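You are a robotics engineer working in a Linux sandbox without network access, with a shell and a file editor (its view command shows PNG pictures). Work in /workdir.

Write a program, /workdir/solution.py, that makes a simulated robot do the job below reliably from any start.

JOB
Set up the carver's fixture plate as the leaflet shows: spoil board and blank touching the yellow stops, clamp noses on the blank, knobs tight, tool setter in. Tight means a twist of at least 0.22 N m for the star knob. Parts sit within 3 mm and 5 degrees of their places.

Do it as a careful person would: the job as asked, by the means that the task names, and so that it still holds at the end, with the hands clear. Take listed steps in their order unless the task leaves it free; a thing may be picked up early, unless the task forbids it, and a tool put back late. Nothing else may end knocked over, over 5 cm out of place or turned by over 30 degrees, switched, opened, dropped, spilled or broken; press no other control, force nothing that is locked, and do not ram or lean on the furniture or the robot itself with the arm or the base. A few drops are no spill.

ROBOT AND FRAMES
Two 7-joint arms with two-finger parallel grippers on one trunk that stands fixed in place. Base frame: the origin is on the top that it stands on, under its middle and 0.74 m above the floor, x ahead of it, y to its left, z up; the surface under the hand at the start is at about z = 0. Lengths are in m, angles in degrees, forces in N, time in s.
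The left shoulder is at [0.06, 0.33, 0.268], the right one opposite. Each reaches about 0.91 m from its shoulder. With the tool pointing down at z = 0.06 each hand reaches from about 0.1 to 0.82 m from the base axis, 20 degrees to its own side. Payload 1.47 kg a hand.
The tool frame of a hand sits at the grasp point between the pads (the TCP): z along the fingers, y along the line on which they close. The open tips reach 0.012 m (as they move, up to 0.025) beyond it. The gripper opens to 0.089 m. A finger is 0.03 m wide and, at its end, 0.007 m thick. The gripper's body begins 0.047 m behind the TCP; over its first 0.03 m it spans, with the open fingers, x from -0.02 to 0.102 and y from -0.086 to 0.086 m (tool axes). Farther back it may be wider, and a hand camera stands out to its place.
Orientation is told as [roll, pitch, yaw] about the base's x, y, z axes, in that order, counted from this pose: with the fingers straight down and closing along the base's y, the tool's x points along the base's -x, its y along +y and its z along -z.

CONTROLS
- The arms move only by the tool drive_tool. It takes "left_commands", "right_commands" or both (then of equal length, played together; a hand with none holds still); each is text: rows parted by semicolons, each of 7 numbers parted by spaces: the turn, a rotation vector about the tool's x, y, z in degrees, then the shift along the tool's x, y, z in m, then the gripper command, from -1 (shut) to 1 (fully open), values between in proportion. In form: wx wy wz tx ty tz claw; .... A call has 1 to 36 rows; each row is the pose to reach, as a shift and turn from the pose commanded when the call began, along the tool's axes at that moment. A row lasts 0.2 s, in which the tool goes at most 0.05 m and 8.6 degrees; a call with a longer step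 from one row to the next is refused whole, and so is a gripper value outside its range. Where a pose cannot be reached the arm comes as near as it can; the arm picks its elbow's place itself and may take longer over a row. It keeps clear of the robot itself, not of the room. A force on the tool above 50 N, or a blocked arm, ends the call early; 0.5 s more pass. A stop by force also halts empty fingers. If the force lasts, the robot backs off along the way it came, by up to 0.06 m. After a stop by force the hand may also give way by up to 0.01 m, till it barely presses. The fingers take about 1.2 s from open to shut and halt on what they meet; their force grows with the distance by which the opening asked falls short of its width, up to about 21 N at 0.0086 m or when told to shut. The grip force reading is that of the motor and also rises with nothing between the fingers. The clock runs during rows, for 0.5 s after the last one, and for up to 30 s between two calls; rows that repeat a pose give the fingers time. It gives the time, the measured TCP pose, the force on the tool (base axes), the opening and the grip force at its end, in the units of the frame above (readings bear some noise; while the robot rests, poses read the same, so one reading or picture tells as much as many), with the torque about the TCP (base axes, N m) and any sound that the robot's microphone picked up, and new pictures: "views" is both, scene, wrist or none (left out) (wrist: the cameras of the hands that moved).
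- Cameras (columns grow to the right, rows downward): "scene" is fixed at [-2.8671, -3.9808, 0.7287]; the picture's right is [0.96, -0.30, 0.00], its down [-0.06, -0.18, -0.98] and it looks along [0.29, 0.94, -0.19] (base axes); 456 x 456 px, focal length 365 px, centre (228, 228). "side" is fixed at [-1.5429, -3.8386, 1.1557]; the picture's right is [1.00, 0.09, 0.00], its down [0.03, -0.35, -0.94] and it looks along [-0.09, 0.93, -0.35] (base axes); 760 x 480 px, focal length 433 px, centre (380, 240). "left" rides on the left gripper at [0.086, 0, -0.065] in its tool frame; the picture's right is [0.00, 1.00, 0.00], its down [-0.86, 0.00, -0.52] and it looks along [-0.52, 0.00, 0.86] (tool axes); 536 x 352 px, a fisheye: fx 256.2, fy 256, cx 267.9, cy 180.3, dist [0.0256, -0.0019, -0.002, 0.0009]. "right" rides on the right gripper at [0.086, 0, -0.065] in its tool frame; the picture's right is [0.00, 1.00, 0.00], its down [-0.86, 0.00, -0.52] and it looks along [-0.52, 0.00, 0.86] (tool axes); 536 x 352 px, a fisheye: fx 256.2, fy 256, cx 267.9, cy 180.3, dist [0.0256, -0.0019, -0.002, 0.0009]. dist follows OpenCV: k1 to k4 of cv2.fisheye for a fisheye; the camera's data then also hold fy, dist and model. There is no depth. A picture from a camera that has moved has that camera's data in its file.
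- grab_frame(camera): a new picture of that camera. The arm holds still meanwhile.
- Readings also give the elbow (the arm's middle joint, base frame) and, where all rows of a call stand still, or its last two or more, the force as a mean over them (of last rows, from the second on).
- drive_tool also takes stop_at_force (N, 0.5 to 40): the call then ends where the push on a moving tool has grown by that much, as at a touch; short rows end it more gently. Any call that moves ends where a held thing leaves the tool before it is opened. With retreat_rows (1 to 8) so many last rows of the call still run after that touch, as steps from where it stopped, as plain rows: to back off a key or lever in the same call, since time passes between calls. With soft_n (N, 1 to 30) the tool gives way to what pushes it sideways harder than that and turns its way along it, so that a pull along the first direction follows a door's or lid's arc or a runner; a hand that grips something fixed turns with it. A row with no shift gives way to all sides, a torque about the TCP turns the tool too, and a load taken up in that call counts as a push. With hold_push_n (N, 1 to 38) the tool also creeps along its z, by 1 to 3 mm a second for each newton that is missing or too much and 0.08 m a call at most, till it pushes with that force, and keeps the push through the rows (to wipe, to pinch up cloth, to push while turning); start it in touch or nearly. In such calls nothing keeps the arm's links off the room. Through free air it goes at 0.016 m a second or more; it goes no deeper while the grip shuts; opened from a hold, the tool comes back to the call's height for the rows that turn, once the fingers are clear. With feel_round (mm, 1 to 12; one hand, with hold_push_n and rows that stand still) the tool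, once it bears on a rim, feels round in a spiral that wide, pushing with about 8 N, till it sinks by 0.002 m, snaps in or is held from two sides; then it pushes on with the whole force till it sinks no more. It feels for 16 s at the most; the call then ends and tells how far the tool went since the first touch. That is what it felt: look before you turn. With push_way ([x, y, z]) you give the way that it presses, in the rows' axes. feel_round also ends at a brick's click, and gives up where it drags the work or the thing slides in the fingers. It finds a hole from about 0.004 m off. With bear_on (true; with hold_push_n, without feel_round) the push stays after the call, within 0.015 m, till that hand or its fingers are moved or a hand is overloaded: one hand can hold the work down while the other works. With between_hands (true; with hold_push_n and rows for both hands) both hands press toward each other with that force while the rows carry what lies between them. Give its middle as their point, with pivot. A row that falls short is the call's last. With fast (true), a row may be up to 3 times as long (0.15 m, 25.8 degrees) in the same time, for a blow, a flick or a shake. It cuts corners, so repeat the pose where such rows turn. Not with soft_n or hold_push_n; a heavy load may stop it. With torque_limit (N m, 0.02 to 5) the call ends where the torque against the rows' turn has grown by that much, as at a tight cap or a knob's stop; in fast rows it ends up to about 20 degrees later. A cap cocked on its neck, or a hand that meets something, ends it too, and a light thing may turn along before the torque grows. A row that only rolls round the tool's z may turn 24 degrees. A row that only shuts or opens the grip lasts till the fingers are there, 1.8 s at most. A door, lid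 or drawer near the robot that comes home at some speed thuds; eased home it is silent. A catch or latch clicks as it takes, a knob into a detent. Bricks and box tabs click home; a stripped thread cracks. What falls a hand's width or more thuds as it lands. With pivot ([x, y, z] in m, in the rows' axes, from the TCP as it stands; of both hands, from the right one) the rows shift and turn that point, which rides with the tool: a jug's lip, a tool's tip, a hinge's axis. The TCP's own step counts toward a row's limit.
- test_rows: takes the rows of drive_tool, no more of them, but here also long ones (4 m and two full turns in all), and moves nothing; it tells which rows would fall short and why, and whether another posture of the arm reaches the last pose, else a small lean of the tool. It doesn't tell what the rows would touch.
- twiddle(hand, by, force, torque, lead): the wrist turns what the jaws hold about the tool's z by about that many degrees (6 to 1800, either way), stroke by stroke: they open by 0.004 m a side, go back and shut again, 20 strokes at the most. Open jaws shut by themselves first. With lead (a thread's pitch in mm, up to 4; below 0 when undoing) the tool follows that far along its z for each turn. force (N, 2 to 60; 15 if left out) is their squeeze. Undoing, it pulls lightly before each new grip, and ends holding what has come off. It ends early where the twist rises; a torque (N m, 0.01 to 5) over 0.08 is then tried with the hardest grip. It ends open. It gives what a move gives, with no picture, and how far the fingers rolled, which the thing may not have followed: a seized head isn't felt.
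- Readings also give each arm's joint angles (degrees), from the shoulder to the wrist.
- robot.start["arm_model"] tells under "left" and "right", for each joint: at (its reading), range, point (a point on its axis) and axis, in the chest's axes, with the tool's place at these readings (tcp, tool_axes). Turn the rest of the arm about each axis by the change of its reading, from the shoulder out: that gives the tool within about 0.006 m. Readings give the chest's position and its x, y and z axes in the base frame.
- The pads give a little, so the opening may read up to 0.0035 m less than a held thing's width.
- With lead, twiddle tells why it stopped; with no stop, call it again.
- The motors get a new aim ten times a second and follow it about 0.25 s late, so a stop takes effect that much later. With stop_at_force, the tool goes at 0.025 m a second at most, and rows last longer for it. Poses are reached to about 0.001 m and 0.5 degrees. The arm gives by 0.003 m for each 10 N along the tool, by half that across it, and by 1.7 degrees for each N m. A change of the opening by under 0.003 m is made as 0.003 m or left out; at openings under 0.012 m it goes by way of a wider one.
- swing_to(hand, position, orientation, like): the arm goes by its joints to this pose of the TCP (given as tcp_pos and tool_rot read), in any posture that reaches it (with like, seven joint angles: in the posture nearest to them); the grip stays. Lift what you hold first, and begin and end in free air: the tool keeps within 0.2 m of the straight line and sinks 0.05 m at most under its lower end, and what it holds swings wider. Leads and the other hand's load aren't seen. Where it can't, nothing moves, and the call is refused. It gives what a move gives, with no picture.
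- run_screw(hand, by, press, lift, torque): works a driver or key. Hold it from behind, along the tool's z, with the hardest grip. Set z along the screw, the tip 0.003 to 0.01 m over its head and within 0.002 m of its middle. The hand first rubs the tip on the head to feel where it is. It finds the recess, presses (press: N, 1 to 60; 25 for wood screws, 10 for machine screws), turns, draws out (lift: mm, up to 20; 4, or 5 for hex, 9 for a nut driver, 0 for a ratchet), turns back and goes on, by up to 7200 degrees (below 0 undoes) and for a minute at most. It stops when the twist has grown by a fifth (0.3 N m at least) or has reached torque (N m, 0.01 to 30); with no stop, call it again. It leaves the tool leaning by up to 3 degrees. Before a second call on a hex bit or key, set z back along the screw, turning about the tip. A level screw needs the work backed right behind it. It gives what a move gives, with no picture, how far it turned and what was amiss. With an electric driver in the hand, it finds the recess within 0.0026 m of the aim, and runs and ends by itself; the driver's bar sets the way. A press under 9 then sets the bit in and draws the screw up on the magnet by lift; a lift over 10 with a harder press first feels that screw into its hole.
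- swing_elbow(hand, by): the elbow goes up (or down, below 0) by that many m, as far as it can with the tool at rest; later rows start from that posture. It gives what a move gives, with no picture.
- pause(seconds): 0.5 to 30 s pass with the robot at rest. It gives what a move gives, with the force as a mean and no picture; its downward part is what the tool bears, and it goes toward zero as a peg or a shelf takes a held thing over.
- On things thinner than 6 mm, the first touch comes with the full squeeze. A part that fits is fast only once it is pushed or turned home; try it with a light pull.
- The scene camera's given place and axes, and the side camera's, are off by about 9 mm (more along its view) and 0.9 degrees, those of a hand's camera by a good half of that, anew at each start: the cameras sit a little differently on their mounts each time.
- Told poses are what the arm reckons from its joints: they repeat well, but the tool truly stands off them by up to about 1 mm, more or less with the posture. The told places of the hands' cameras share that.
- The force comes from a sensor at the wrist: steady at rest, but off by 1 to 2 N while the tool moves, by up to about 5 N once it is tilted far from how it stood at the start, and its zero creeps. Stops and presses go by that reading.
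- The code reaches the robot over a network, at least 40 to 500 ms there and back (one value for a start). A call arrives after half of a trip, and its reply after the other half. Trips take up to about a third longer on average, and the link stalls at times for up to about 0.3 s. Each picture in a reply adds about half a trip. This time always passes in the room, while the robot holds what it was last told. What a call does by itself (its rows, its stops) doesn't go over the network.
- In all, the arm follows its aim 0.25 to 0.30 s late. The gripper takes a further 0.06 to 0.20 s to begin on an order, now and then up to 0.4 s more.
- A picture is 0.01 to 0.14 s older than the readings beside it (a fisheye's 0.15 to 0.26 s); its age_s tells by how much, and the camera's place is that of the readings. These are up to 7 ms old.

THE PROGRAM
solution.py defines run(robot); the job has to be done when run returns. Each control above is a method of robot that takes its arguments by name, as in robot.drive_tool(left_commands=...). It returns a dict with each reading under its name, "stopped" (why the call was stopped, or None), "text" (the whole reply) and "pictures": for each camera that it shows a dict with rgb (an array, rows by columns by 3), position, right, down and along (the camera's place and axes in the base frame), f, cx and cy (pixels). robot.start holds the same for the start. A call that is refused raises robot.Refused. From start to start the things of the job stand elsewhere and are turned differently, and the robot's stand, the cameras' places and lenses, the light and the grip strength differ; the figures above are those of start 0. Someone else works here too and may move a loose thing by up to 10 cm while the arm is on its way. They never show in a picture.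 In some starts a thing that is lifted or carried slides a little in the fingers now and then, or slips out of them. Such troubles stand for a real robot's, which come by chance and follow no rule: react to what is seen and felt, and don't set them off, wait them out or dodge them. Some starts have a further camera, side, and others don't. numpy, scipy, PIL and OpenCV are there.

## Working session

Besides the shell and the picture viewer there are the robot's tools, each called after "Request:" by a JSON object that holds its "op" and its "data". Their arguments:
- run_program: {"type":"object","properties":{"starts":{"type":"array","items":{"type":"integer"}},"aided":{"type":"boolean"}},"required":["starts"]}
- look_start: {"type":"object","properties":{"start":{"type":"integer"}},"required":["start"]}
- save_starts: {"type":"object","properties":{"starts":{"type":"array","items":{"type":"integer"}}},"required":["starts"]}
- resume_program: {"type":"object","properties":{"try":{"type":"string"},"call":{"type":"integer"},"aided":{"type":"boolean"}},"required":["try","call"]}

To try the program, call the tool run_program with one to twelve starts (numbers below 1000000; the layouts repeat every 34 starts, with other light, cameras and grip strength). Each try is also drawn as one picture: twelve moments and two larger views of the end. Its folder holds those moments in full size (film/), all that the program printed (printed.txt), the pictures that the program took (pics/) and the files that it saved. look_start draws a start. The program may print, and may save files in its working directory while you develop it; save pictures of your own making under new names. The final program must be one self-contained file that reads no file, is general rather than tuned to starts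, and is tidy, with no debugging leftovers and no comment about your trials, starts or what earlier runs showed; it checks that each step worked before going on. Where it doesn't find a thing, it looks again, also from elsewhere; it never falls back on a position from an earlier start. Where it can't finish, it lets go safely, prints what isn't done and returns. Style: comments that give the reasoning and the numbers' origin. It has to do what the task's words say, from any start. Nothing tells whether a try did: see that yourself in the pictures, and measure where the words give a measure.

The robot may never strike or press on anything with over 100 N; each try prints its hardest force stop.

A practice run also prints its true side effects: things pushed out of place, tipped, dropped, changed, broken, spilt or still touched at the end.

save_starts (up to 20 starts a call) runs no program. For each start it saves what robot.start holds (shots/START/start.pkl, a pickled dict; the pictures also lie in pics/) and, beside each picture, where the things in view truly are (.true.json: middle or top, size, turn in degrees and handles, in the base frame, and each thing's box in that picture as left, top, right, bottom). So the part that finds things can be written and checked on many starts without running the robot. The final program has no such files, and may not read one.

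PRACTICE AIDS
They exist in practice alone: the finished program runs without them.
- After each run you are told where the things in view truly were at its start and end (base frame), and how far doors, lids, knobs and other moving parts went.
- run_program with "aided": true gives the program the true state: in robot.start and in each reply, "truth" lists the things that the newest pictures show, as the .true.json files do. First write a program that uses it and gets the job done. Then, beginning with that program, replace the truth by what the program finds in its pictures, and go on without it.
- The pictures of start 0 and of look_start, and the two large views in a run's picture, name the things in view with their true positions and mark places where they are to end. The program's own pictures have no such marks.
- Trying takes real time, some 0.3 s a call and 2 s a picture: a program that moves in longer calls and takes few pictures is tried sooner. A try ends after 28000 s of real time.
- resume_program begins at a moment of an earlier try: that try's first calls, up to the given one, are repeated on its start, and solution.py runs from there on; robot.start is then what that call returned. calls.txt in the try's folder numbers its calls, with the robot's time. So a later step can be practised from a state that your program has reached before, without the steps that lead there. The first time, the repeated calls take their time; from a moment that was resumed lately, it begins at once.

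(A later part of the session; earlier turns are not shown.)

```bash
cd /workdir && cat src/d_bench.py src/dev.py
```

```text
# ---------------------------------------------------------------------------- knowing the bench

# Beyond this range a pixel is wider than 1.8 mm, too coarse for a stop's outline.
SIGHT = 0.46
# One pose suits a view clearly better than another if its misfit is lower by this much.
CLEARLY = 0.12
# How far a fitted part may seem off its place (see RESTING), and what shows of it once fitted.
SEATED = np.array([0.0002, 0.0002, 0.0001, 0.002, 0.002, 0.003])
PROUD = {STOP: STOP.looking(STOP.pieces[1:]), POST: POST.looking(POST.pieces[1:]),
         SETTER: SETTER.looking([lathe((0.016, POCKET_DEPTH), (0.016, 0.027))]),
         BLANK: BLANK.looking([slab(0.18, 0.056, STACK) - SPOIL.height * Z])}
# A stop's top face, inside its chamfer, is far brighter than its side and the ring under it.
STOP_TOP = STOP.looking([lathe((0.0068, STOP.height))])
BALL = lathe(*((np.cos(a), np.sin(a)) for a in np.radians([-75, -45, -15, 15, 45, 75]))) * 1.1


class Bench:
    """What is known of the things on the bench, and the looking that keeps it up to date."""

    def __init__(self, robot):
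        self.room = Room()
        self.arms = left, right = [Arm(robot, side, self.room) for side in ("left", "right")]
        left.other, right.other = right, left
        self.uprights = np.vstack([MAST, left.chain.column, right.chain.column])
        self.screens = [BALL * ball[3] + ball[:3] for ball in MAST]
        self.screens += [body + arm.chain.shoulder * (1, 1, 0) for body in COLUMN_BODIES for arm in self.arms]
        self.arm = left
        self.plate = None
        self.parts = []
        self.overviews = []

    def loose(self, shape):
        return [part for part in self.parts if part.shape is shape and part.place is None and part.held is None]

    def movable(self):
        return [part for shape in SHAPES if shape is not BLOCK for part in self.loose(shape)]

    def lying_on(self, part):
        """The loose parts that rest on a part or hang over it."""
        outline = np.vstack(part.bodies)
        return [other for other in self.movable() if other.middle[2] > part.middle[2] + 0.002
                and beyond(outline, apply(other.T, other.shape.skin)).min() < 0.001]

    def missing(self, shape):
        return shape.count - sum(part.shape is shape for part in self.parts)

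    def set_plate(self, plate):
        self.plate = plate
        for part in self.parts:
            if part.place is not None:
                part.T = plate @ part.place

    def on_plate(self, point):
        return (abs(apply(inv(self.plate), point)[:2]) < PLATE_BODY[:, :2].max(0)).all()

    def relief(self, without=None):
        bodies = [apply(self.plate, body) for body in (PLATE_BODY, *STUD_BODIES)]
        return Relief(bodies + [body for part in self.parts if part is not without for body in part.bodies])

    def send(self, arm, q, opening=None):
        """Bring an arm to a posture; only one arm is ever out over the bench."""
        arm.other.retire()
        self.arm = arm
        if arm.plate is not None:
            self.set_plate(arm.plate)
        if opening is not None and opening < arm.aim:
            arm.set_opening(opening)
        arm.travel(q)
        if opening is not None and opening > arm.aim:
            arm.set_opening(opening)

    def look(self):
        """A picture from where the working hand is, with all that hides the bench marked."""
        view = self.arm.picture()
        view.clear &= ~view.cover(self.screens)
        if self.room.leaflet is not None and self.arm.plate is not None:
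            self.paint(view)
        return view

    def look_at(self, point, distance, unlike=()):
        """Aim a camera at a point, from another side than those of the views in unlike.

        Where none can be aimed, the view is the one from where the hand happens to be.
        """
        tools, costs = [], []
        for yaw, pitch, further in itertools.product(range(0, 360, 30), (0, 20, -20), (0, 0.05, 0.12)):
            tool = tool_pose((0, 0, 0), yaw, pitch)
            camera = tool @ CAMERA_MOUNT
            tool[:3, 3] = point - camera[:3, 3] - (distance + further) * camera[:3, 2]
            ray = point - np.outer(np.linspace(0.05, distance, 8), camera[:3, 2])
            tools.append(tool)
            costs.append(15 * further + 0.5 * (pitch < 0) + 2 * (min(self.room.gap(ray).min(), ball_gap(ray, self.uprights).min()) < 0.02)
                         + sum(3 * ramp(angle(camera[:2, 2], view.T[:2, 2]), 100, 20) for view in unlike))
        options = []
        for arm in self.arms:
            postures, reach = arm.reach(tools, arm.opening, arm.load)
            options += [(cost + 0.6 * (arm is not self.arm), arm, q) for cost, q in zip(reach + costs, postures)]
        for _, arm, q in sorted((option for option in options if np.isfinite(option[0])), key=lambda option: option[0])[:3]:
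            try:
                self.send(arm, q)
                break
            except Trouble as trouble:
                print(f"Looking from elsewhere: {trouble}.")
        return self.look()

    def measure_room(self):
        """Walls stand where the bench's colour ends; the leaflet stands behind the plate."""
        origin = np.array([0.3, 0, 0]) if self.plate is None else self.plate[:3, 3] * (1, 1, 0)
        left = bench_edge(self.overviews, origin, Y, np.linspace(-0.15, 0.3, 40))
        front = bench_edge(self.overviews, origin, X, np.r_[np.linspace(-0.5, -0.3, 20), np.linspace(0.3, 0.5, 20)])
        if left is not None:
            self.room.left = origin[1] + left - 0.005
        if front is not None:
            self.room.front = origin[0] + front - 0.005
        if self.plate is not None:
            self.room.leaflet = find_leaflet(self.overviews, self.plate)

    def get_bearings(self):
        """Find the walls, the plate and the leaflet, and calibrate both hand cameras on the plate."""
        self.overviews = [arm.view() for arm in self.arms]
        self.measure_room()
        self.plate = find_plate(self.overviews)
        for y in (0.1, -0.1, 0.3, -0.3, 0.0):
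            if self.plate is None:
                self.overviews.append(self.look_at(np.array([0.3, y, 0]), 0.45, unlike=self.overviews[-1:]))
                self.plate = find_plate(self.overviews[-1:])
        if self.plate is None:
            raise Trouble("the fixture plate is nowhere to be seen")
        self.measure_room()
        for arm in self.arms[::-1]:
            self.calibrate_camera(arm)
        self.measure_room()
        self.overviews = []

    def calibrate_camera(self, arm):
        """Only the last joint turns between the views, so the arm's own error stays the same."""
        for height in (0.14, 0.17, 0.2):
            tools = [tool_pose(apply(self.plate, [-0.01, 0, height]), yaw) for yaw in range(0, 360, 45)]
            postures, costs = arm.reach(tools, FULL_OPENING)
            views = []
            for roll in np.radians([-135, -45, 45, 135]) if np.isfinite(costs.min()) else ():
                self.send(arm, np.r_[postures[costs.argmin(), :6], roll])
                views.append(self.look())
            mount, plate, error = calibrate(views, self.plate)
            if error < 0.6:
                for view in self.overviews + views:
                    if view.side == arm.side:
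                        view.set_mount(mount)
                arm.mount, arm.plate = mount, plate
                self.set_plate(plate)
                self.overviews += views
                return
        raise Trouble(f"the {arm.side} camera cannot make out the plate's rings")

    def annotate(self, view):
        """Mark the leaflet, what lies off the bench, and the plate with its painted rings."""
        view.clear &= ~view.cover([apply(self.room.leaflet, LEAFLET_BODY)], 2)
        x, y, _ = view.ground(np.dstack(np.indices(view.clear.shape)[::-1]), 0).transpose(2, 0, 1)
        # The plate stands in the middle of the bench's width, and the robot at its near edge.
        view.clear &= (x > -0.07) & (x < self.room.front) & (abs(y - self.plate[1, 3]) < self.room.left - self.plate[1, 3])
        self.paint(view)

    def paint(self, view):
        view.on_bench &= ~view.cover([apply(self.plate, PLATE_BODY)], 3)
        for shape in (STOP, POST, SETTER):
            rings = [apply(self.plate, lathe((radius + 0.001, 0)) + (*xy, 0)) for xy, radius, colour in RINGS if colour is shape]
            view.painted[shape] = view.cover(rings, 2)

    def levels(self, view, uv, shape):
        """The heights of the flat tops on which a part seen at a pixel may rest."""
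        tops = [apply(self.plate, PLATE_BODY)]
        tops += [np.vstack(part.bodies) for part in self.parts if part.place is not None
                 or (part.shape in WOODS and shape not in WOODS and part.held is None)]
        levels = []
        for corners in sorted(tops, key=lambda corners: -corners[:, 2].max()):
            level = corners[:, 2].max()
            outside = beyond(corners, view.ground(uv, level + 0.01))
            if outside < min(shape.radius / 2, 0.02):
                levels.append(level)
            if outside < -0.008:
                return levels
        return levels + [0]

    def sightings(self, view, colour, settled):
        """The parts of one colour that a view shows, apart from the settled ones."""
        left_over = (view.mask(colour[0]) > 0.5) & view.usable(colour[0])
        left_over &= ~view.cover([body for part in settled for body in part.bodies], 4)
        left_over = cv2.morphologyEx(left_over.astype(np.uint8), cv2.MORPH_OPEN, disc(1)) > 0
        found, patches = [], blobs(left_over, 25)
        while patches and len(found) < 4:
            patch, middle = patches.pop(0)
            distance = norm(view.ground(middle, 0.015) - view.eye)
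            # Seen end on, the slimmest part still fills a sixth of its bounding circle.
            filled = patch.sum() / (np.pi * (view.focal[0] * colour[0].radius / distance) ** 2)
            if distance > SIGHT or not 0.07 < filled < 2.5:
                continue
            # Wood is told by its tint against the bench, unless the hand has just put it there.
            known = [part.shape for part in self.parts if part.shape in colour and part.handled and part not in settled
                     and beyond(np.vstack(part.bodies), view.ground(middle, part.middle[2])) < 0]
            shape = colour[0] if colour is not WOODS else known[0] if known else view.wood_kind(patch)
            guesses = guess_poses(view, shape, patch, self.levels(view, middle, shape))
            part = Part(shape, guesses, [view]) if guesses else None
            # The plate's holes and the shade under the clamps can pass for parts, but only roughly.
            if part and part.shown_in(view) and part.misfit < (0.4 if self.on_plate(part.middle) else 0.7):
                found.append(part)
                patches += blobs(patch & ~view.cover(part.bodies, 4), 25)
        return found

    def digest(self, view, focus=None):
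        """Bring the list of parts up to date with a view; focus is measured afresh in any case."""
        self.annotate(view)
        for colour in COLOURS:
            settled, open_to_change, gone = [], [], []
            for part in (part for part in self.parts if part.shape in colour):
                seen, coloured = view.agreement(part.shape, part.T)
                distance = norm(part.middle - view.eye)
                better = distance < 0.85 * part.range or len(part.views) < 2 or coloured < 0.6
                if part.place is not None or part.held is not None:
                    settled.append(part)
                elif seen > 0.6 and coloured < 0.25 and distance < SIGHT:
                    gone.append(part)
                else:
                    (open_to_change if part is focus or (seen > 0.7 and better) else settled).append(part)
            for new in self.sightings(view, colour, settled):
                # It is a known part if it lies where that one does, or else if that one has vanished.
                same = ([part for part in open_to_change if beyond(np.vstack(part.bodies), new.middle) < 0.012]
                        or [part for part in gone if part.shape is new.shape])
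                if same:
                    old = min(same, key=lambda part: norm(part.middle - new.middle))
                    old.take_in(new)
                    (gone if old in gone else open_to_change).remove(old)
                else:
                    self.parts.append(new)
            self.parts = [part for part in self.parts if part not in gone]
            for shape in colour:
                while self.missing(shape) < 0:
                    self.parts.remove(max(self.loose(shape), key=lambda part: part.misfit + part.range))

    def showing(self, part, T, view):
        """A view with all marked that may hide a part in a pose.

        A body cannot hide the part if a plane has it on one side, and part and camera on the other.
        """
        own = np.vstack([apply(T, part.shape.corners), view.eye])
        if part.place is not None:
            own = own[own[:, 2] > self.plate[2, 3] - 0.001]
        others = [body for other in self.parts if other is not part for body in other.bodies]
        others += [apply(self.plate, body) for body in (PLATE_BODY, *STUD_BODIES)]
        hiding = [body for body in others if not ((body.min(0) > own.max(0) - 0.001) | (body.max(0) < own.min(0) + 0.001)).any()]
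        view = copy.copy(view)
        view.clear = view.clear & ~view.cover(hiding, 2)
        return view

    def astray(self, part, view):
        """Whether a view shows a fitted part off its place (None if it shows too little), and its pose there."""
        view = self.showing(part, part.T, view)
        shape, verdict, T = PROUD.get(part.shape, part.shape), None, part.T
        seen, coloured = view.agreement(shape, part.T)
        if seen > 0.35 and norm(part.middle - view.eye) < 0.3:
            T, misfit = fit(shape, part.T, [view], searches=(10, 6, 3, 3))
            off, turned = norm((T - part.T)[:2, 3]), np.degrees(norm(rotation_between(T, part.T)))
            # The pose found has to suit the edges clearly better than the right one does.
            gain = fit(shape, part.T, [view], SEATED, searches=(3, 3))[1] - misfit
            verdict = coloured < 0.3 or (gain > CLEARLY and (off > 0.0025 or (shape.spin > 90 and turned > 4)))
            dev("   check", part.shape.name, f"seen {seen:.2f} col {coloured:.2f} misfit {misfit:.2f} gain {gain:.2f} off {off * 1000:.1f} turned {turned:.1f}", "ASTRAY" * int(verdict))
        return verdict, T

    def against_stops(self, board, stops):
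        """The widest gap between a board and a stop, and the most that a stop leans; zeros if no view shows it.

        A stop's top that stands further off its hole than the play allows tells the lean, to about a degree.
        """
        views = []
        for _ in range(4):
            views.append(self.look_at(board.middle, 0.2, unlike=views) if views else self.look())
            view, shape = self.showing(board, board.T, views[-1]), PROUD.get(board.shape, board.shape)
            T, misfit = fit(shape, board.T, [view], searches=(10, 6, 3, 3))
            misfits, gaps, leans = [misfit + (view.agreement(shape, T)[0] < 0.6)], [], []
            for stop in stops:
                view = self.showing(stop, stop.T, views[-1])
                view.painted = {}
                hole = plate_seen_from(views[-1], self.plate, stop.middle) @ stop.place
                top, misfit = fit(STOP_TOP, hole, [view], SEATED * (15, 15, 1, 1, 1, 1), searches=(6, 4, 3, 2), colour=ANY)
                off = (top - hole)[:2, 3]
                foot = hole[:2, 3] + unit(off) * min(norm(off), PLAY)
                misfits.append(misfit + (view.agreement(STOP_TOP, top)[0] < 0.5))
                gaps.append(beyond(apply(T, shape.corners), foot) - STOP.corners[:, 0].max())
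                leans.append(np.degrees((norm(off) - PLAY) / (STOP.height - SPIGOT)))
            dev("   stops", np.array(misfits), np.array(gaps) * 1000, np.array(leans))
            if max(misfits) < 0.45:
                board.T = T
                return max(gaps), max(leans)
        return 0, 0

    def inspect(self, part):
        """Look at a part from close by and from other sides, until its pose is beyond doubt."""
        taken = part.views[-1:]
        for _ in range(3):
            taken.append(self.look_at(part.middle, 0.2, unlike=taken))
            self.digest(taken[-1], part)
            if part not in self.parts or part.certain:
                return

    def survey(self, wanted=SHAPES, first=()):
        """Look over the bench, first from afar and then closer from other sides, until all is found."""
        y = self.plate[1, 3]
        spots = [(0.5, y + 0.33), (0.17, y + 0.33), (0.12, y), (0.52, y), (0.5, y - 0.33), (0.17, y - 0.33)]
        if self.arm.side == "right":
            spots.reverse()
        spots = [*first, *spots]
        taken = [[] for _ in spots]
        for distance in (0.33, 0.26, 0.3):
            for spot, views in zip(spots, taken):
                if not any(self.missing(shape) for shape in wanted):
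                    return
                views.append(self.look_at(np.array([*spot[:2], 0]), distance, unlike=views))
                self.digest(views[-1])


# ======================================================================= DEV ONLY
import pickle, time, traceback, zlib
_real_run = run
LOG = []
OUT = []
import builtins
_print = builtins.print
def print(*a): OUT.append(' '.join(map(str, a)) + '\n')
def _slim(r):
    r = dict(r)
    r['pictures'] = {k: {**v, 'rgb': cv2.imencode('.png', np.asarray(v['rgb']))[1].tobytes()} for k, v in (r.get('pictures') or {}).items() if k in ('left', 'right')}
    return r
class Spy:
    def __init__(s, robot):
        s.r = robot; s.start = robot.start; s.Refused = robot.Refused
        LOG.append(('start', {}, _slim(robot.start)))
    def __getattr__(s, name):
        def f(**kw):
            try: r = getattr(s.r, name)(**kw)
            except s.Refused as e:
                LOG.append((name, kw, str(e))); print(f'[{len(LOG)-1}] REFUSED', name, e); raise
            LOG.append((name, kw, _slim(r)))
            for k in r:
                if 'leant' in k or 'sound' in k or 'heard' in k: print(f'[{len(LOG)-1}] !!!', k, r[k] if 'leant' not in k else '')
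            if name == 'swing_to':
                d = np.abs(np.array(r[kw['hand'] + '_joint angles']) - kw['like']).max()
                if d > 25: print(f'[{len(LOG)-1}] swing off by {d:.1f} deg')
            return r
        return f
def run(robot):
    t0 = time.process_time()
    try: _real_run(Spy(robot))
    except Exception: print(traceback.format_exc()[-1500:])
    pickle.dump(LOG, open('log.pkl', 'wb'))
    print(f'calls {len(LOG)} cpu {time.process_time()-t0:.0f}')
    open('dev.txt', 'w').write(''.join(OUT))
    _print(''.join(l for l in OUT if not l.startswith('[') or '!!!' in l or 'REFUSED' in l)[-1500:])
def dev(*a):
    print(f'[{len(LOG)-1}]', *[np.round(x, 4 if np.abs(x).max() < 0.7 and np.ndim(x) == 0 else 2 if np.abs(x).max() > 0.7 else 3) if isinstance(x, (float, np.ndarray)) else x for x in a])

_survey = Bench.survey
def _snap(b, *a):
    _survey(b, *a)
    if not a:
        pickle.dump(dict(plate=b.plate, room=vars(b.room), arms=[(x.mount, x.plate) for x in b.arms], parts=[(p.shape.name, p.T, p.misfit) for p in b.parts]), open('bench.pkl', 'wb'))
        dev('surveyed; missing', {s.name: b.missing(s) for s in SHAPES if b.missing(s)})
Bench.survey = _snap
```

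```bash
cd /workdir && cat src/e_plans.py
```

```text
# -------------------------------------------------------------------------------- planning grasps

# The tool's tilt about its closing axis. Past these limits the camera (below zero) or the
# gripper's back comes within 15 mm of the bench; they differ by 90, enough to stand a pin up.
TILTS = (-60, -45, -30, -15, 15, 30, 45, 60)
LEAST_TILT, MOST_TILT = -33, 63
PAD = np.array(list(itertools.product(np.linspace(-PAD_HALF_WIDTH, PAD_HALF_WIDTH, 33), [0], np.linspace(-0.036, 0, 37))))

Grasp = collections.namedtuple("Grasp", "tool held width")
Way = collections.namedtuple("Way", "cost arm tool opening posture")


def workable(tool):
    """Whether the fingers close about level and the hand leans no more than it may."""
    tilt = np.degrees(np.arctan2(tool[2, 0], -tool[2, 2]))
    return abs(tool[2, 1]) < 0.43 and LEAST_TILT < tilt < MOST_TILT


def grasps(shape, T, tilts, cramped=False):
    """The ways to pinch a part in a pose, tilted from whichever of its own axes points down the most.

    cramped: also far from its middle, and with the pads' leading edge only just past the point held.
    """
    pinches = [pinch for pinch in shape.pinches if cramped or abs(pinch[2][0]) < 0.026]
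    if shape.spin < 180 and abs(T[2, 2]) < 0.99:
        T = T @ turn(Z, np.degrees(np.arctan2(T[2, 1], T[2, 0])))
    spins = range(0, 180, shape.spin) if abs(T[2, 2]) > 0.85 else [0]
    for spin, (axis, width, point, depth), sign, tilt in itertools.product(spins, pinches, (1, -1), tilts):
        frame = T @ turn(Z, spin)
        down = min((side * other for other in (X, Y, Z) if other @ axis == 0 for side in (1, -1)),
                   key=lambda direction: frame[2, :3] @ direction)
        across = np.cross(sign * axis, down)
        hand = pose(np.c_[across, sign * axis, down]) @ turn(Y, tilt)
        if not workable(frame @ hand):
            continue
        # The pads' lowest corner stays 1.5 mm above the floor; the point to hold lies midway across them.
        pad = apply(hand, PAD + tip_reach(width) * Z)
        lowest, room = (pad @ down).max(), apply(frame, point)[2] - shape.lowest(T) - 0.0015
        # Along a lying pin, the pads still have 7 mm of its head when they reach no further than the point.
        pasts = [max(0.006, 0.35 * width)] + [0] * bool(shape in PINS and across[2])
        leads = [(side * across, past) for side in (1, -1) if side * tilt >= 0 for past in pasts]
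        for lead, past in leads if cramped else [(0 * across, 0)]:
            leading = pad[pad @ lead > (pad @ lead).max() - 0.0002]
            level = lowest - np.clip(max(depth, lowest - (leading @ down).max()), 0.0005, max(room, 0.0005))
            section = pad[abs(pad @ down - level) < 0.001]
            spot = section.mean(0)
            spot += lead * max(((section - spot) @ lead).max() - past, 0)
            hand[:3, 3] = point - spot - (level - spot @ down) * down
            inside, body = apply(inv(hand), shape.skin)[:, None], hand_boxes(width)[8:]
            if not ((inside > body[:, 0] - 0.005) & (inside < body[:, 1] + 0.005)).all(2).any():
                yield Grasp(frame @ hand, inv(hand), width)


def ways(arms, tools, widths, relief, slacks, load=NO_LOAD):
    """For each tool pose, the ways in which arms can come down on it with the fingers apart.

    The cost rises as the room beside the fingers, or the slack between them and the part, shrinks.
    """
    roomy = collections.defaultdict(dict)
    for n, (tool, width) in enumerate(zip(tools, widths)):
        options = []
        for slack in slacks if workable(tool) else ():
            opening = round(width + 2 * slack, 4)
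            margin = relief.margin(apply(tool, hand_skin(width, opening)))
            if margin:
                options.append((0.0015 / margin + 0.002 / max(slack, 0.001) + 0.012 * angle(tool[:3, 2], -Z), opening))
        if options:
            roomy[min(options)[1]][n] = min(options)[0]
    found = [[] for _ in tools]
    for arm, (opening, costs) in itertools.product(arms, roomy.items()):
        for n, posture, more in zip(costs, *arm.reach([tools[n] for n in costs], opening, load)):
            if np.isfinite(more):
                found[n].append(Way(costs[n] + more, arm, tools[n], opening, posture))
    return found


def plan_delivery(arm, shape, grasp, goals, relief, square=False):
    """The best way to set a grasped part down in one of the goal poses, or None.

    square: the tool's axis has to be the part's, as for turning a knob.
    """
    if square and (angle(grasp.held[:3, 2], -Z) > 4 or norm(grasp.held[:2, 3]) > 0.0025):
        return None
    tools = [goal @ inv(grasp.held) for goal in goals]
    found = ways([arm], tools, [grasp.width] * len(tools), relief, [0.004], apply(grasp.held, shape.corners))
    return min(itertools.chain(*found), key=lambda way: way.cost, default=None)


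def plan_move(bench, part, goals, twist, square=False, anyhow=False):
    """The cheapest (way to pick, grasp) from which the part can go to one of the goals, or None.

    A plumb hand is preferred to a tilted one; anyhow: failing both, a cramped grasp will do.
    twist: the most by which the upper arm may be twisted.
    """
    relief = bench.relief(without=part)
    deliveries = {}
    for tilts, cramped in [((0,), False), (TILTS, False)] + [((0, *TILTS), True)] * anyhow:
        options = list(grasps(part.shape, part.T, tilts, cramped))
        found = ways(bench.arms, [grasp.tool for grasp in options], [grasp.width for grasp in options],
                     relief, (0.008, 0.005, 0.003))
        picks = [(way.cost + 0.25 * (way.arm is not bench.arm) + 5 * abs(inv(grasp.held)[0, 3]), way, grasp)
                 for grasp, some in zip(options, found) for way in some if abs(way.posture[2]) < twist]
        best = (np.inf, None)
        for cost, way, grasp in sorted(picks, key=lambda pick: pick[0]):
            if cost + 0.8 > best[0]:
                break
            # Grasps that differ only by the part's symmetry are delivered alike.
            key = (way.arm, *grasp.held[:3, 2 * (part.shape.spin < 180):].round(4).flat)
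            if key not in deliveries:
                deliveries[key] = plan_delivery(way.arm, part.shape, grasp, goals, relief, square)
            if deliveries[key] is not None and cost + deliveries[key].cost < best[0]:
                best = (cost + deliveries[key].cost, (way, grasp))
        if best[1]:
            return best[1]
    return None


def lying(shape):
    return [ON_END] if shape is CLAMP else [ON_END, inv(ON_END)]


def bare(bench, relief, points):
    """How far points lie from everything that stands on the bench, and from its borders."""
    things = cv2.distanceTransform((relief.height == 0).astype(np.uint8), cv2.DIST_L2, 5)[relief.cells(points)] / 1000
    return np.min([things, bench.room.gap(points), ball_gap(points, bench.uprights), points[..., 0] - 0.03], 0)


def lay_bys(bench, part, turns, level=0):
    """Poses for a part on bare spots of the bench; one that lies is turned so that a hand can stand it up."""
    shape, relief = part.shape, bench.relief(without=part)
    spots = np.array(list(itertools.product(np.arange(0.14, 0.62, 0.02), bench.plate[1, 3] + np.arange(-0.5, 0.51, 0.02), [0.03])))
    # The hand needs 0.05 m more room beside tall things than the part does.
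    tall = np.minimum(bench.room.gap(spots), ball_gap(spots, bench.uprights))
    room = np.min([bare(bench, relief, spots), tall - 0.05, np.full(len(spots), shape.radius + 0.07)], 0)
    handy = np.max([ramp(abs(norm(spots[:, :2] - arm.chain.shoulder[:2], axis=1) - 0.42), 0.2, 0.1) for arm in bench.arms], 0)
    # Not where it lies now, since something made that place awkward.
    away = norm(spots[:, :2] - part.middle[:2], axis=1)
    scores = np.where((room > 0.04) & (handy > 0) & (away > 0.05), room + 0.05 * handy - 0.04 * away, 0)
    poses = []
    for _ in range(6):
        spot = spots[scores.argmax()]
        scores[norm(spots - spot, axis=1) < 0.12] = 0
        poses += [shape.resting(turn(Z, yaw) @ turned, spot, level) for turned in turns for yaw in range(0, 360, 30)]
    poses = list(itertools.compress(poses, bare(bench, relief, carry(np.array(poses), shape.skin)).min(1) > 0.018))
    onward = [(n, grasp) for n, T in enumerate(poses) if abs(T[2, 2]) < 0.3
              for grasp in grasps(shape, T, (-30, 60)) if workable(inv(grasp.held))]
    found = ways(bench.arms, [grasp.tool for _, grasp in onward], [grasp.width for _, grasp in onward], relief, [0.008])
    return [poses[n] for n in sorted({n for (n, _), some in zip(onward, found) if some})] or poses


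def plan_drag(bench, part):
    """For a low part with no room for the fingers beside it: (way, move) to drag it into the open by its top."""
    others = bench.relief(without=part)
    body = apply(part.T, part.shape.skin)
    # Anything taller would topple, and the setter has its button on top.
    if np.ptp(body[:, 2]) > 0.028:
        return None
    top = body[body[:, 2] > body[:, 2].max() - 0.001].mean(0)
    tools = [tool_pose(top + tip_reach(0) * Z, yaw) for yaw in range(0, 360, 15)]
    options = sorted(itertools.chain(*ways(bench.arms, tools, [0] * len(tools), others, [0])), key=lambda way: way.cost)
    # A pin is dragged lengthwise only, as it would roll away sideways.
    lengthwise = unit(part.T[:3, 2 * (part.shape in PINS)] * (1, 1, 0))
    for distance, heading in itertools.product((0.03, 0.06, 0.09, 0.12, 0.015), range(0, 360, 180 if part.shape in PINS else 45)):
        move = distance * apply(turn(Z, heading), lengthwise)
        path = [shift(share * move) for share in np.linspace(0, 1, 7)]
        # It may graze what it lies beside, but must come no closer to anything.
        gaps = bare(bench, others, carry(np.array(path), body)).min(1)
        if gaps[1:].min() < min(gaps[0], 0.005) or gaps[-1] < 0.002:
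            continue
        after = list(grasps(part.shape, path[-1] @ part.T, (0, *TILTS)))
        if any(ways(bench.arms, [grasp.tool for grasp in after], [grasp.width for grasp in after], others, [0.008])):
            for way in options[:6]:
                if all(ways([way.arm], [T @ way.tool for T in path], [0] * len(path), others, [0])):
                    return way, move
    return None
```

```bash
cd /workdir && cat src/f_job.py
```

```text
# ------------------------------------------------------------------------------- handling a part

# A push that counts as a touch: the force reading is off by up to 2 N while the tool moves.
TOUCH = 4.5
# At rest the reading is steady, and this push will do: both boards slide under 1.5 N.
SNUG = 2
# A push that counts as running into something on a way that should be free.
BUMP = 8
# Near a touch each row goes 1 mm: a stop acts 0.25 s late and the arm gives 0.3 mm for each N.
CREEP = 0.001
# How far a part may be off the planned grip, along and about the tool's axes: just gripped, it
# still stands at the height at which it was seen; once lifted it can slide any way along the pads.
GRIPPED = np.array([0.003, 0.0003, 0.0002, 0.005, 0.01, 0.005])
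FIRM = np.array([0.0002, 0.0003, 0.0002, 0.005, 0.005, 0.005])
SLIDING = np.array([0.001, 0.0003, 0.004, 0.005, 0.1, 0.005])


class Handler:
    """Picks parts up, carries them and sets them down, with whichever arm the plan names."""

    def __init__(self, bench):
        self.bench = bench
        self.part = self.grasp = None

    @property
    def arm(self):
        return self.bench.arm

    @property
    def holding(self):
        return self.part is not None and self.part.held is not None

    def descend(self, tool, above):
        """Come down to a little above a tool pose, ready to stop at anything in the way."""
        arm, target = self.arm, shift(above * Z) @ tool
        over = shift(max(arm.T[2, 3] - target[2, 3], 0) * Z) @ target
        if not arm.can_drive([over, tool, over]):
            raise Trouble("the arm cannot come straight down there")
        if arm.drive(line(arm.T, over, 0.01) + line(over, target, 0.005), stop_at_force=BUMP):
            raise Trouble("the hand met something on its way down")
        if norm((arm.T - target)[:3, 3]) > 0.003:
            raise Trouble("the arm fell short on its way down")

    def lower(self, tool, above, below):
        """Creep down through a tool pose until something is felt; tells how far above it that was."""
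        self.arm.move(shift(-below * Z) @ tool, CREEP, shift(above * Z) @ tool, stop_at_force=TOUCH)
        return self.arm.T[2, 3] - tool[2, 3]

    def hold(self, held):
        self.part.held, self.part.T, self.part.handled = held, self.arm.T @ held, True
        self.grasp = self.grasp._replace(held=held)
        self.arm.load = apply(held, self.part.shape.corners)

    def in_hand(self, view, held, leeway, searches=(6, 4, 3, 3)):
        """The held part's pose in the tool frame as a view has it, and the misfit.

        Any change of colour counts as an edge: the hand's shadow and the glare alter the part's own.
        """
        T, misfit = fit(self.part.shape, view.tool @ held, [view], leeway, view.tool[:3, :3], searches, ANY)
        return inv(view.tool) @ T, misfit

    def pick(self, part, way, grasp):
        arm, self.part, self.grasp = self.arm, part, grasp
        self.descend(way.tool, 0.008)
        arm.move(way.tool, 2 * CREEP, shift(0.008 * Z) @ way.tool, stop_at_force=BUMP)
        if arm.T[2, 3] > way.tool[2, 3] + 0.0025:
            raise Trouble("the fingers met something beside it")
        # The pads centre the part between them; along them it stays where it was.
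        expected = shift((inv(arm.T) @ way.tool)[:3, 3] * (1, 0, 1)) @ grasp.held
        arm.set_opening(0)
        # The pads give by up to 3.5 mm, and a knob is 3 mm wider over two opposite lobes.
        if not -0.0045 < arm.opening - grasp.width < 0.0035:
            raise Trouble("the fingers did not close on it")
        view = self.bench.showing(part, arm.T @ expected, arm.picture())
        # A pose well off the expected one has to suit the edges clearly better.
        fits = [self.in_hand(view, shift(x * X) @ expected, GRIPPED) for x in (0, -0.012, -0.006, 0.006, 0.012)]
        held, misfit = min(fits, key=lambda result: result[1] + CLEARLY * (norm((result[0] - expected)[:3, 3]) > 0.004))
        seen, coloured = view.agreement(part.shape, arm.T @ held)
        dev("grip", part.shape.name, arm.side, "tilt", round(angle(way.tool[:3, 2], -Z)), "open", arm.opening, "at", part.middle, "fit", (held - expected)[:3, 3] * 1000, misfit, seen, coloured, "q", np.degrees(arm.q).round().astype(int).tolist())
        if seen < 0.2:
            held = expected
        elif coloured < 0.3 or norm((held - expected)[:3, 3]) > 0.005:
            raise Trouble("it does not sit in the fingers as planned")
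        # The sighting before the grip and the one in it are about equally good.
        self.hold(blend(expected, held, 0.5 * (misfit < 0.5)))
        if arm.move(shift(0.015 * Z) @ arm.T, 0.005) or arm.rise():
            raise Trouble("it did not come up with the hand")

    def has_slid(self):
        """Take up a new pose in the fingers if it suits the newest picture clearly better."""
        if self.arm.opening < self.grasp.width - 0.006:
            raise Trouble("it has slipped out of the fingers")
        view = self.arm.view()
        as_before = self.in_hand(view, self.part.held, FIRM, (3, 3))[1]
        starts = [shift([x, 0, z]) @ self.part.held for x, z in ((0, 0), (0, 0.003), (0, 0.006), (0, 0.01), (0.003, 0))]
        held, misfit = min((self.in_hand(view, start, SLIDING) for start in starts), key=lambda result: result[1])
        dev("in hand", (held - self.part.held)[:3, 3] * 1000, np.degrees(rotation_between(self.part.held, held))[1], as_before, misfit, "SLID" * int(misfit < as_before - 0.12))
        if misfit > as_before - CLEARLY:
            return False
        self.hold(held)
        return True

    def carry(self, goals, square=False):
        """Bring the held part over the handiest goal; returns that goal and the view from there."""
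        for _ in range(3):
            way = plan_delivery(self.arm, self.part.shape, self.grasp, goals, self.bench.relief(without=self.part), square)
            if way is None:
                raise Trouble("there is no room to set it down as it is held")
            goal = way.tool @ self.part.held
            self.bench.send(self.arm, way.posture)
            view = self.bench.look()
            if not self.has_slid():
                return goal, view
        raise Trouble("it keeps sliding in the fingers")

    def let_go(self, slack=0.004):
        part = self.part
        part.T = self.arm.T @ part.held
        self.arm.set_opening(self.grasp.width + 2 * slack)
        part.held, self.arm.load, part.views = None, NO_LOAD, []

    def leave(self):
        if self.arm.rise():
            raise Trouble("the hand caught on something as it rose")

    def lay_by(self):
        """Set the held part down on a bare spot, as nearly upright as the grip allows.

        Failing that, it is laid down or left as it hangs; not so a board, which could fall on its face.
        """
        arm, part, bench = self.arm, self.part, self.bench
        self.leave()
        choices = [([turn(inv(part.held)[:3, 1], a) for a in {lean, -lean}], 0) for lean in (0, 5, 15, 30)]
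        if part.shape not in BOARDS:
            lowest = max(tip_reach(self.grasp.width) + 0.002 - arm.load[:, 2].max(), 0)
            choices[2:] = (lying(part.shape), 0), ([TOOL_DOWN @ part.held], lowest)
        for turns, level in choices:
            goals = lay_bys(bench, part, turns, level)
            if plan_delivery(arm, part.shape, self.grasp, goals, bench.relief(without=part)):
                break
        tool = self.carry(goals)[0] @ inv(part.held)
        self.descend(tool, 0.006)
        height = self.lower(tool, 0.006, 0.006)
        dev("lay by", height * 1000, part.middle)
        self.let_go(0.006)
        self.leave()
        bench.digest(bench.look(), part)

    def drag(self, part, way, move):
        """Press on a part's top with the shut fingertips and slide it along."""
        arm = way.arm
        self.bench.send(arm, way.posture, 0)
        self.descend(way.tool, 0.004)
        if self.lower(way.tool, 0.004, 0.004) > -0.0035:
            start = arm.T
            arm.drive(line(start, shift(move) @ start, 0.004), hold_push_n=TOUCH)
            part.T, part.views = shift(move) @ part.T, []
        self.leave()

    def recover(self):
        """After a mishap: put down what is still held, get clear, and look at what lies below."""
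        arm, part = self.arm, self.part
        if self.holding and arm.opening > self.grasp.width - 0.006:
            return self.lay_by()
        if self.holding:
            self.bench.parts.remove(part)
            part.held, arm.load = None, NO_LOAD
        if arm.opening > arm.aim + 0.003:
            arm.set_opening(arm.opening + 0.008)
        self.leave()
        arm.set_opening(max(arm.aim, 0.04))
        self.bench.digest(self.bench.look(), part)


# --------------------------------------------------------------------------------------- the job

Step = collections.namedtuple("Step", "shape place")
# The leaflet's steps in their order, each part with its pose in the plate's frame.
STEPS = ([Step(STOP, shift([*xy, -SPIGOT])) for xy in STOP_HOLES]
         + [Step(SPOIL, turn(Z, 90)), Step(BLANK, shift(SPOIL.height * Z) @ turn(Z, 90))]
         + [Step(POST, shift([*xy, -SPIGOT])) for xy in POST_HOLES]
         + [Step(CLAMP, shift([*xy, STACK]) @ turn(Z, 180 * (xy[0] > 0)) @ shift(-CLAMP_HOLE)) for xy in STUDS]
         + [Step(KNOB, shift([*xy, STACK + CLAMP.height])) for xy in STUDS]
         + [Step(SETTER, shift([*POCKET, -POCKET_DEPTH]))])
# How far above its place a part first meets the rim of its hole or the tip of its stud.
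ENTRY = {STOP: SPIGOT, POST: SPIGOT, SETTER: POCKET_DEPTH, CLAMP: STUD_HEIGHT - STACK,
         KNOB: STUD_HEIGHT - STACK - CLAMP.height}
# Offsets to try where a part does not go in: rings no further apart than the fits are loose.
SEARCH = [r * turn(Z, a)[:3, 0] for r, spacing in ((0, 360), (0.0012, 60), (0.0024, 36)) for a in range(0, 360, spacing)]
# The studs' pitch in mm, and a twist with a good margin over the 0.22 N m that counts as tight.
PITCH, TIGHT = 1.25, 0.3


class Job(Handler):
    def __init__(self, robot):
        super().__init__(Bench(robot))
        self.fitted = [None] * len(STEPS)

    def open_steps(self):
        return [n for n, part in enumerate(self.fitted) if part is None or part.place is None]

    def work(self):
        """Do the first open step until none is left; a step opens again if its part is disturbed."""
        self.bench.get_bearings()
        self.bench.survey()
        tries, upset = collections.Counter(), False
        while self.open_steps():
            n = self.open_steps()[0]
            tries[n] += 1
            if tries[n] > 14:
                raise Trouble(f"the {STEPS[n].shape.name} could not be put in its place")
            try:
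                if upset:
                    self.recover()
                    upset = False
                self.attempt(n, tries[n] % 3 == 0)
                for arm in self.bench.arms if n not in self.open_steps() else ():
                    arm.shunned.clear()
            except Trouble as trouble:
                print(f"{STEPS[n].shape.name}: {trouble}.")
                # Whatever the cause, another posture is worth trying next.
                self.arm.shunned.append(self.arm.tried)
                upset = True

    def attempt(self, n, afresh):
        """A board that lies nearly in its place is only pushed home, unless that has failed twice."""
        step = STEPS[n]
        for part in self.bench.loose(step.shape) if step.shape in BOARDS and not afresh else ():
            off = cdist(apply(part.T, step.shape.corners), apply(self.bench.plate @ step.place, step.shape.corners))
            if off.min(1).max() < 0.012:
                self.part = part
                return self.finish(n)
        return self.seat(n) if self.fetch(step) else self.lay_by()

    def goals(self, step):
        spin = ROUND if step.shape is KNOB else step.shape.spin
        # A board is set down 3 mm short of the stops and then pushed up to them.
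        place = shift(-0.003 * (X + Y) * (step.shape in BOARDS)) @ step.place
        return [self.bench.plate @ place @ turn(Z, a) for a in range(0, 360, spin)]

    def choose(self, step):
        """The next move as (part, way, grasp, whether it ends in the step's place).

        A part that cannot go there in one move is first stood on a bare spot; one that cannot
        be picked at all has its neighbours cleared away.
        """
        bench = self.bench
        footprint = apply(bench.plate @ step.place, step.shape.corners)
        parts = sorted(bench.loose(step.shape), key=lambda part: (not bench.on_plate(part.middle), part is not self.part,
                                                                  part.lean > 30, part.misfit > 0.4))
        if not parts:
            raise Trouble("none is to be seen")
        intruders = [part for part in bench.movable() if beyond(footprint, apply(part.T, part.shape.skin)).min() < 0.004]
        gaps = {part: beyond(np.vstack(part.bodies), apply(parts[0].T, step.shape.skin)).min()
                for part in bench.movable() if part not in parts}
        neighbours = sorted((part for part in gaps if gaps[part] < 0.06), key=gaps.get)
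        for twist, in_the_way in ((PLAIN_TWIST, []), (np.inf, neighbours)):
            for part in parts:
                if not bench.lying_on(part) and not set(intruders) - {part}:
                    plan = plan_move(bench, part, self.goals(step), twist, step.shape is KNOB, step.shape in BOARDS)
                    if plan:
                        return part, *plan, True
            for part in [*intruders, *bench.lying_on(parts[0]), *parts, *in_the_way]:
                for turns in ([UPRIGHT], lying(part.shape))[:1 + (part.lean > 45)]:
                    plan = not bench.lying_on(part) and plan_move(bench, part, lay_bys(bench, part, turns), twist, anyhow=True)
                    if plan:
                        return part, *plan, False
        self.part = parts[0]
        plan = self.part.certain and plan_drag(bench, self.part)
        if plan:
            dev("drag", self.part.middle, plan[1])
            self.drag(self.part, *plan)
        bench.inspect(self.part)
        raise Trouble("it had to be dragged into the open" if plan else "no hand can get at it")

    def fetch(self, step):
        """Pick up the part that has to move next; tells whether it can go straight to its place."""
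        bench = self.bench
        if not bench.loose(step.shape):
            bench.survey([step.shape], [] if self.part is None else [self.part.middle])
        looked_at, inspected = None, []
        for _ in range(8):
            self.part, way, grasp, direct = self.choose(step)
            # Someone may move things while the arm is on its way, so the last look is from close by.
            ready = looked_at is self.part and way.arm is self.arm and norm((way.tool - self.arm.T)[:2, 3]) < 0.03
            bench.send(way.arm, way.posture, way.opening)
            if ready:
                self.pick(self.part, way, grasp)
                return direct
            bench.digest(bench.look(), self.part)
            if self.part in bench.parts and not self.part.certain and self.part not in inspected:
                bench.inspect(self.part)
                inspected.append(self.part)
            if self.part not in bench.parts:
                raise Trouble("it is no longer where it was")
            looked_at = self.part
        raise Trouble("it does not stay in one place")

    def seat(self, n):
        bench, part, step = self.bench, self.part, STEPS[n]
        goal, view = self.carry(self.goals(step), part.shape is KNOB)
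        plate = plate_seen_from(view, bench.plate, goal[:3, 3])
        dev("plate", (plate - bench.plate)[:3, 3] * 1000)
        tool = plate @ inv(bench.plate) @ goal @ inv(part.held)
        if part.shape in BOARDS:
            self.lay_board(tool)
        elif part.shape is KNOB:
            self.screw_down(tool)
        else:
            self.insert(tool, ENTRY[part.shape])
        self.leave()
        self.finish(n)

    def finish(self, n):
        part, place = self.part, STEPS[n].place
        if part.shape in BOARDS:
            self.push_home(part, place)
        self.fitted[n], part.place, part.T = part, place, self.bench.plate @ place
        self.check(part)

    def insert(self, tool, entry):
        """Feel a pin or the setter into its hole, or a clamp over its stud."""
        self.descend(tool, entry + 0.004)
        for offset in SEARCH:
            aim = shift(offset) @ tool
            height = self.lower(aim, entry + 0.002, 0.003)
            dev("insert", offset * 1000, (self.arm.T - tool)[:3, 3] * 1000, self.arm.force)
            if height < entry / 2:
                return self.let_go()
            self.arm.move(shift((entry + 0.003) * Z) @ aim)
        raise Trouble("it does not go in")

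    def lay_board(self, tool):
        self.descend(tool, 0.005)
        height = self.lower(tool, 0.005, 0.004)
        dev("board", (self.arm.T - tool)[:3, 3] * 1000)
        if height > 0.003:
            raise Trouble("it does not come down flat")
        self.let_go()

    def push_home(self, board, place):
        """Push lengthwise, then across with the fingers apart to square the board, until a look shows it home.

        Only the very last push is firm: a board that slides along a stop under load may jump off it.
        """
        for allowed in (PLAY, 1.5 * PLAY, 2 * PLAY):
            self.push_boards(Y, 0)
            self.push_boards(X, 0.03, firmly=board.shape is BLANK)
            board.T = self.bench.plate @ place
            gap, lean = self.bench.against_stops(board, self.fitted[:len(STOP_HOLES)])
            dev("against", gap * 1000, lean)
            if lean > 3.5:
                raise Trouble("it leans a stop over")
            if gap < allowed:
                return
        raise Trouble("it does not stay against the stops")

    def push_boards(self, direction, opening, firmly=False):
        """Push the boards up to the stops with the fingers' edges; firmly: until the stops push back.

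        The stops sit loose in their holes, and a blank that stands 1 mm proud of the spoil board
        leans them over by 6 degrees. So the edges span both boards, with the tips a little ahead.
        """
        bench = self.bench
        home = apply(STEPS[3].place, SPOIL.corners) @ direction
        now = [apply(inv(bench.plate) @ part.T, part.shape.corners) @ direction for part in bench.parts
               if part.shape in BOARDS and bench.on_plate(part.middle)]
        gap = home.min() - np.min([home, *now]) + 0.006
        edge = bench.plate @ shift((home.min() + PLAY / 2 - gap) * direction + 0.006 * Z) @ turn(np.cross(direction, Z), 3)
        spot = tip_reach(opening) * Z - FINGER_WIDTH / 2 * direction
        tools = [edge @ tool_pose(spot, angle(X, direction) + flip) for flip in (0, 180)]
        options = itertools.chain(*ways(bench.arms, tools, [opening] * 2, bench.relief(), [0]))
        way = min(options, key=lambda way: way.cost + (way.arm is not self.arm), default=None)
        if way is None:
            raise Trouble("there is no room to push it up to the stops")
        arm, along = way.arm, bench.plate[:3, :3] @ direction
        bench.send(arm, way.posture, way.opening)
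        self.descend(way.tool, 0)
        idle = arm.feel(0 * along)

        def short():
            return gap + (way.tool - arm.T)[:3, 3] @ along

        arm.move(shift(short() * along) @ arm.T, CREEP, stop_at_force=TOUCH)
        # A stop by force comes late, at some 10 N, so the rest is felt in small steps.
        met = False
        for _ in range(15):
            if not met and (firmly or short() > PLAY / 2):
                met = (idle - arm.feel(0.3 * CREEP * along)) @ along > SNUG
        home = short() < 2 * PLAY and (met or not firmly)
        dev("push", direction, short() * 1000, gap * 1000, met)
        arm.move(shift(-0.006 * along) @ arm.T)
        self.leave()
        if not home:
            raise Trouble("it does not meet the stops")

    def screw_down(self, tool):
        arm, entry = self.arm, ENTRY[KNOB]
        self.descend(tool, entry + 0.004)
        height = self.lower(tool, entry + 0.004, 0.003 - entry)
        dev("knob on stud", (arm.T - tool)[:3, 3] * 1000, arm.force)
        if abs(height - entry) > 0.0025:
            raise Trouble("it does not meet the stud's tip")
        rolled = 0
        while rolled < 1.5 * 360e3 * entry / PITCH:
            stopped = arm.call("twiddle", hand=arm.side, by=900, lead=PITCH, torque=TIGHT)
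            rolled += arm.reply["fingers rolled"]
            dev("twiddle", (arm.T - tool)[:3, 3] * 1000, rolled, stopped, np.degrees(arm.q).round().astype(int).tolist())
            if stopped:
                break
        self.let_go()
        if "torque asked" not in (stopped or ""):
            raise Trouble("it does not get tight")

    def check(self, newest):
        """Look over the fitted parts; one that two views show astray counts as loose again."""
        bench = self.bench
        if self.arm.aim < 0.04:
            self.arm.set_opening(0.04)
        views = [bench.look()]
        for part in [part for part in self.fitted if part is not None and part.place is not None]:
            verdict, T = bench.astray(part, views[-1])
            verdicts = [verdict]
            while len(verdicts) < 4 and False not in verdicts and verdicts.count(True) < 2 and (part is newest or True in verdicts):
                views.append(bench.look_at(part.middle, 0.2, unlike=views[-2:]))
                verdict, T = bench.astray(part, views[-1])
                verdicts.append(verdict)
            if verdicts.count(True) >= 2:
                print(f"The {part.shape.name} is not in its place.")
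                part.place, part.T = None, T
        bench.digest(views[-1])

    def stand_down(self):
        """Put down what is still held, take both hands clear, and tell what is left undone."""
        for action in [self.recover] * 2 * bool(self.open_steps()) + [arm.retire for arm in self.bench.arms]:
            try:
                action()
            except Trouble as trouble:
                print(f"While standing down: {trouble}.")
        undone = [STEPS[n].shape.name for n in self.open_steps()]
        print("Not done: " + ", ".join(undone) + "." if undone else "The fixture is set up.")


def run(robot):
    job = Job(robot)
    try:
        job.work()
    except Trouble as trouble:
        print(f"Giving up: {trouble}.")
    job.stand_down()
```

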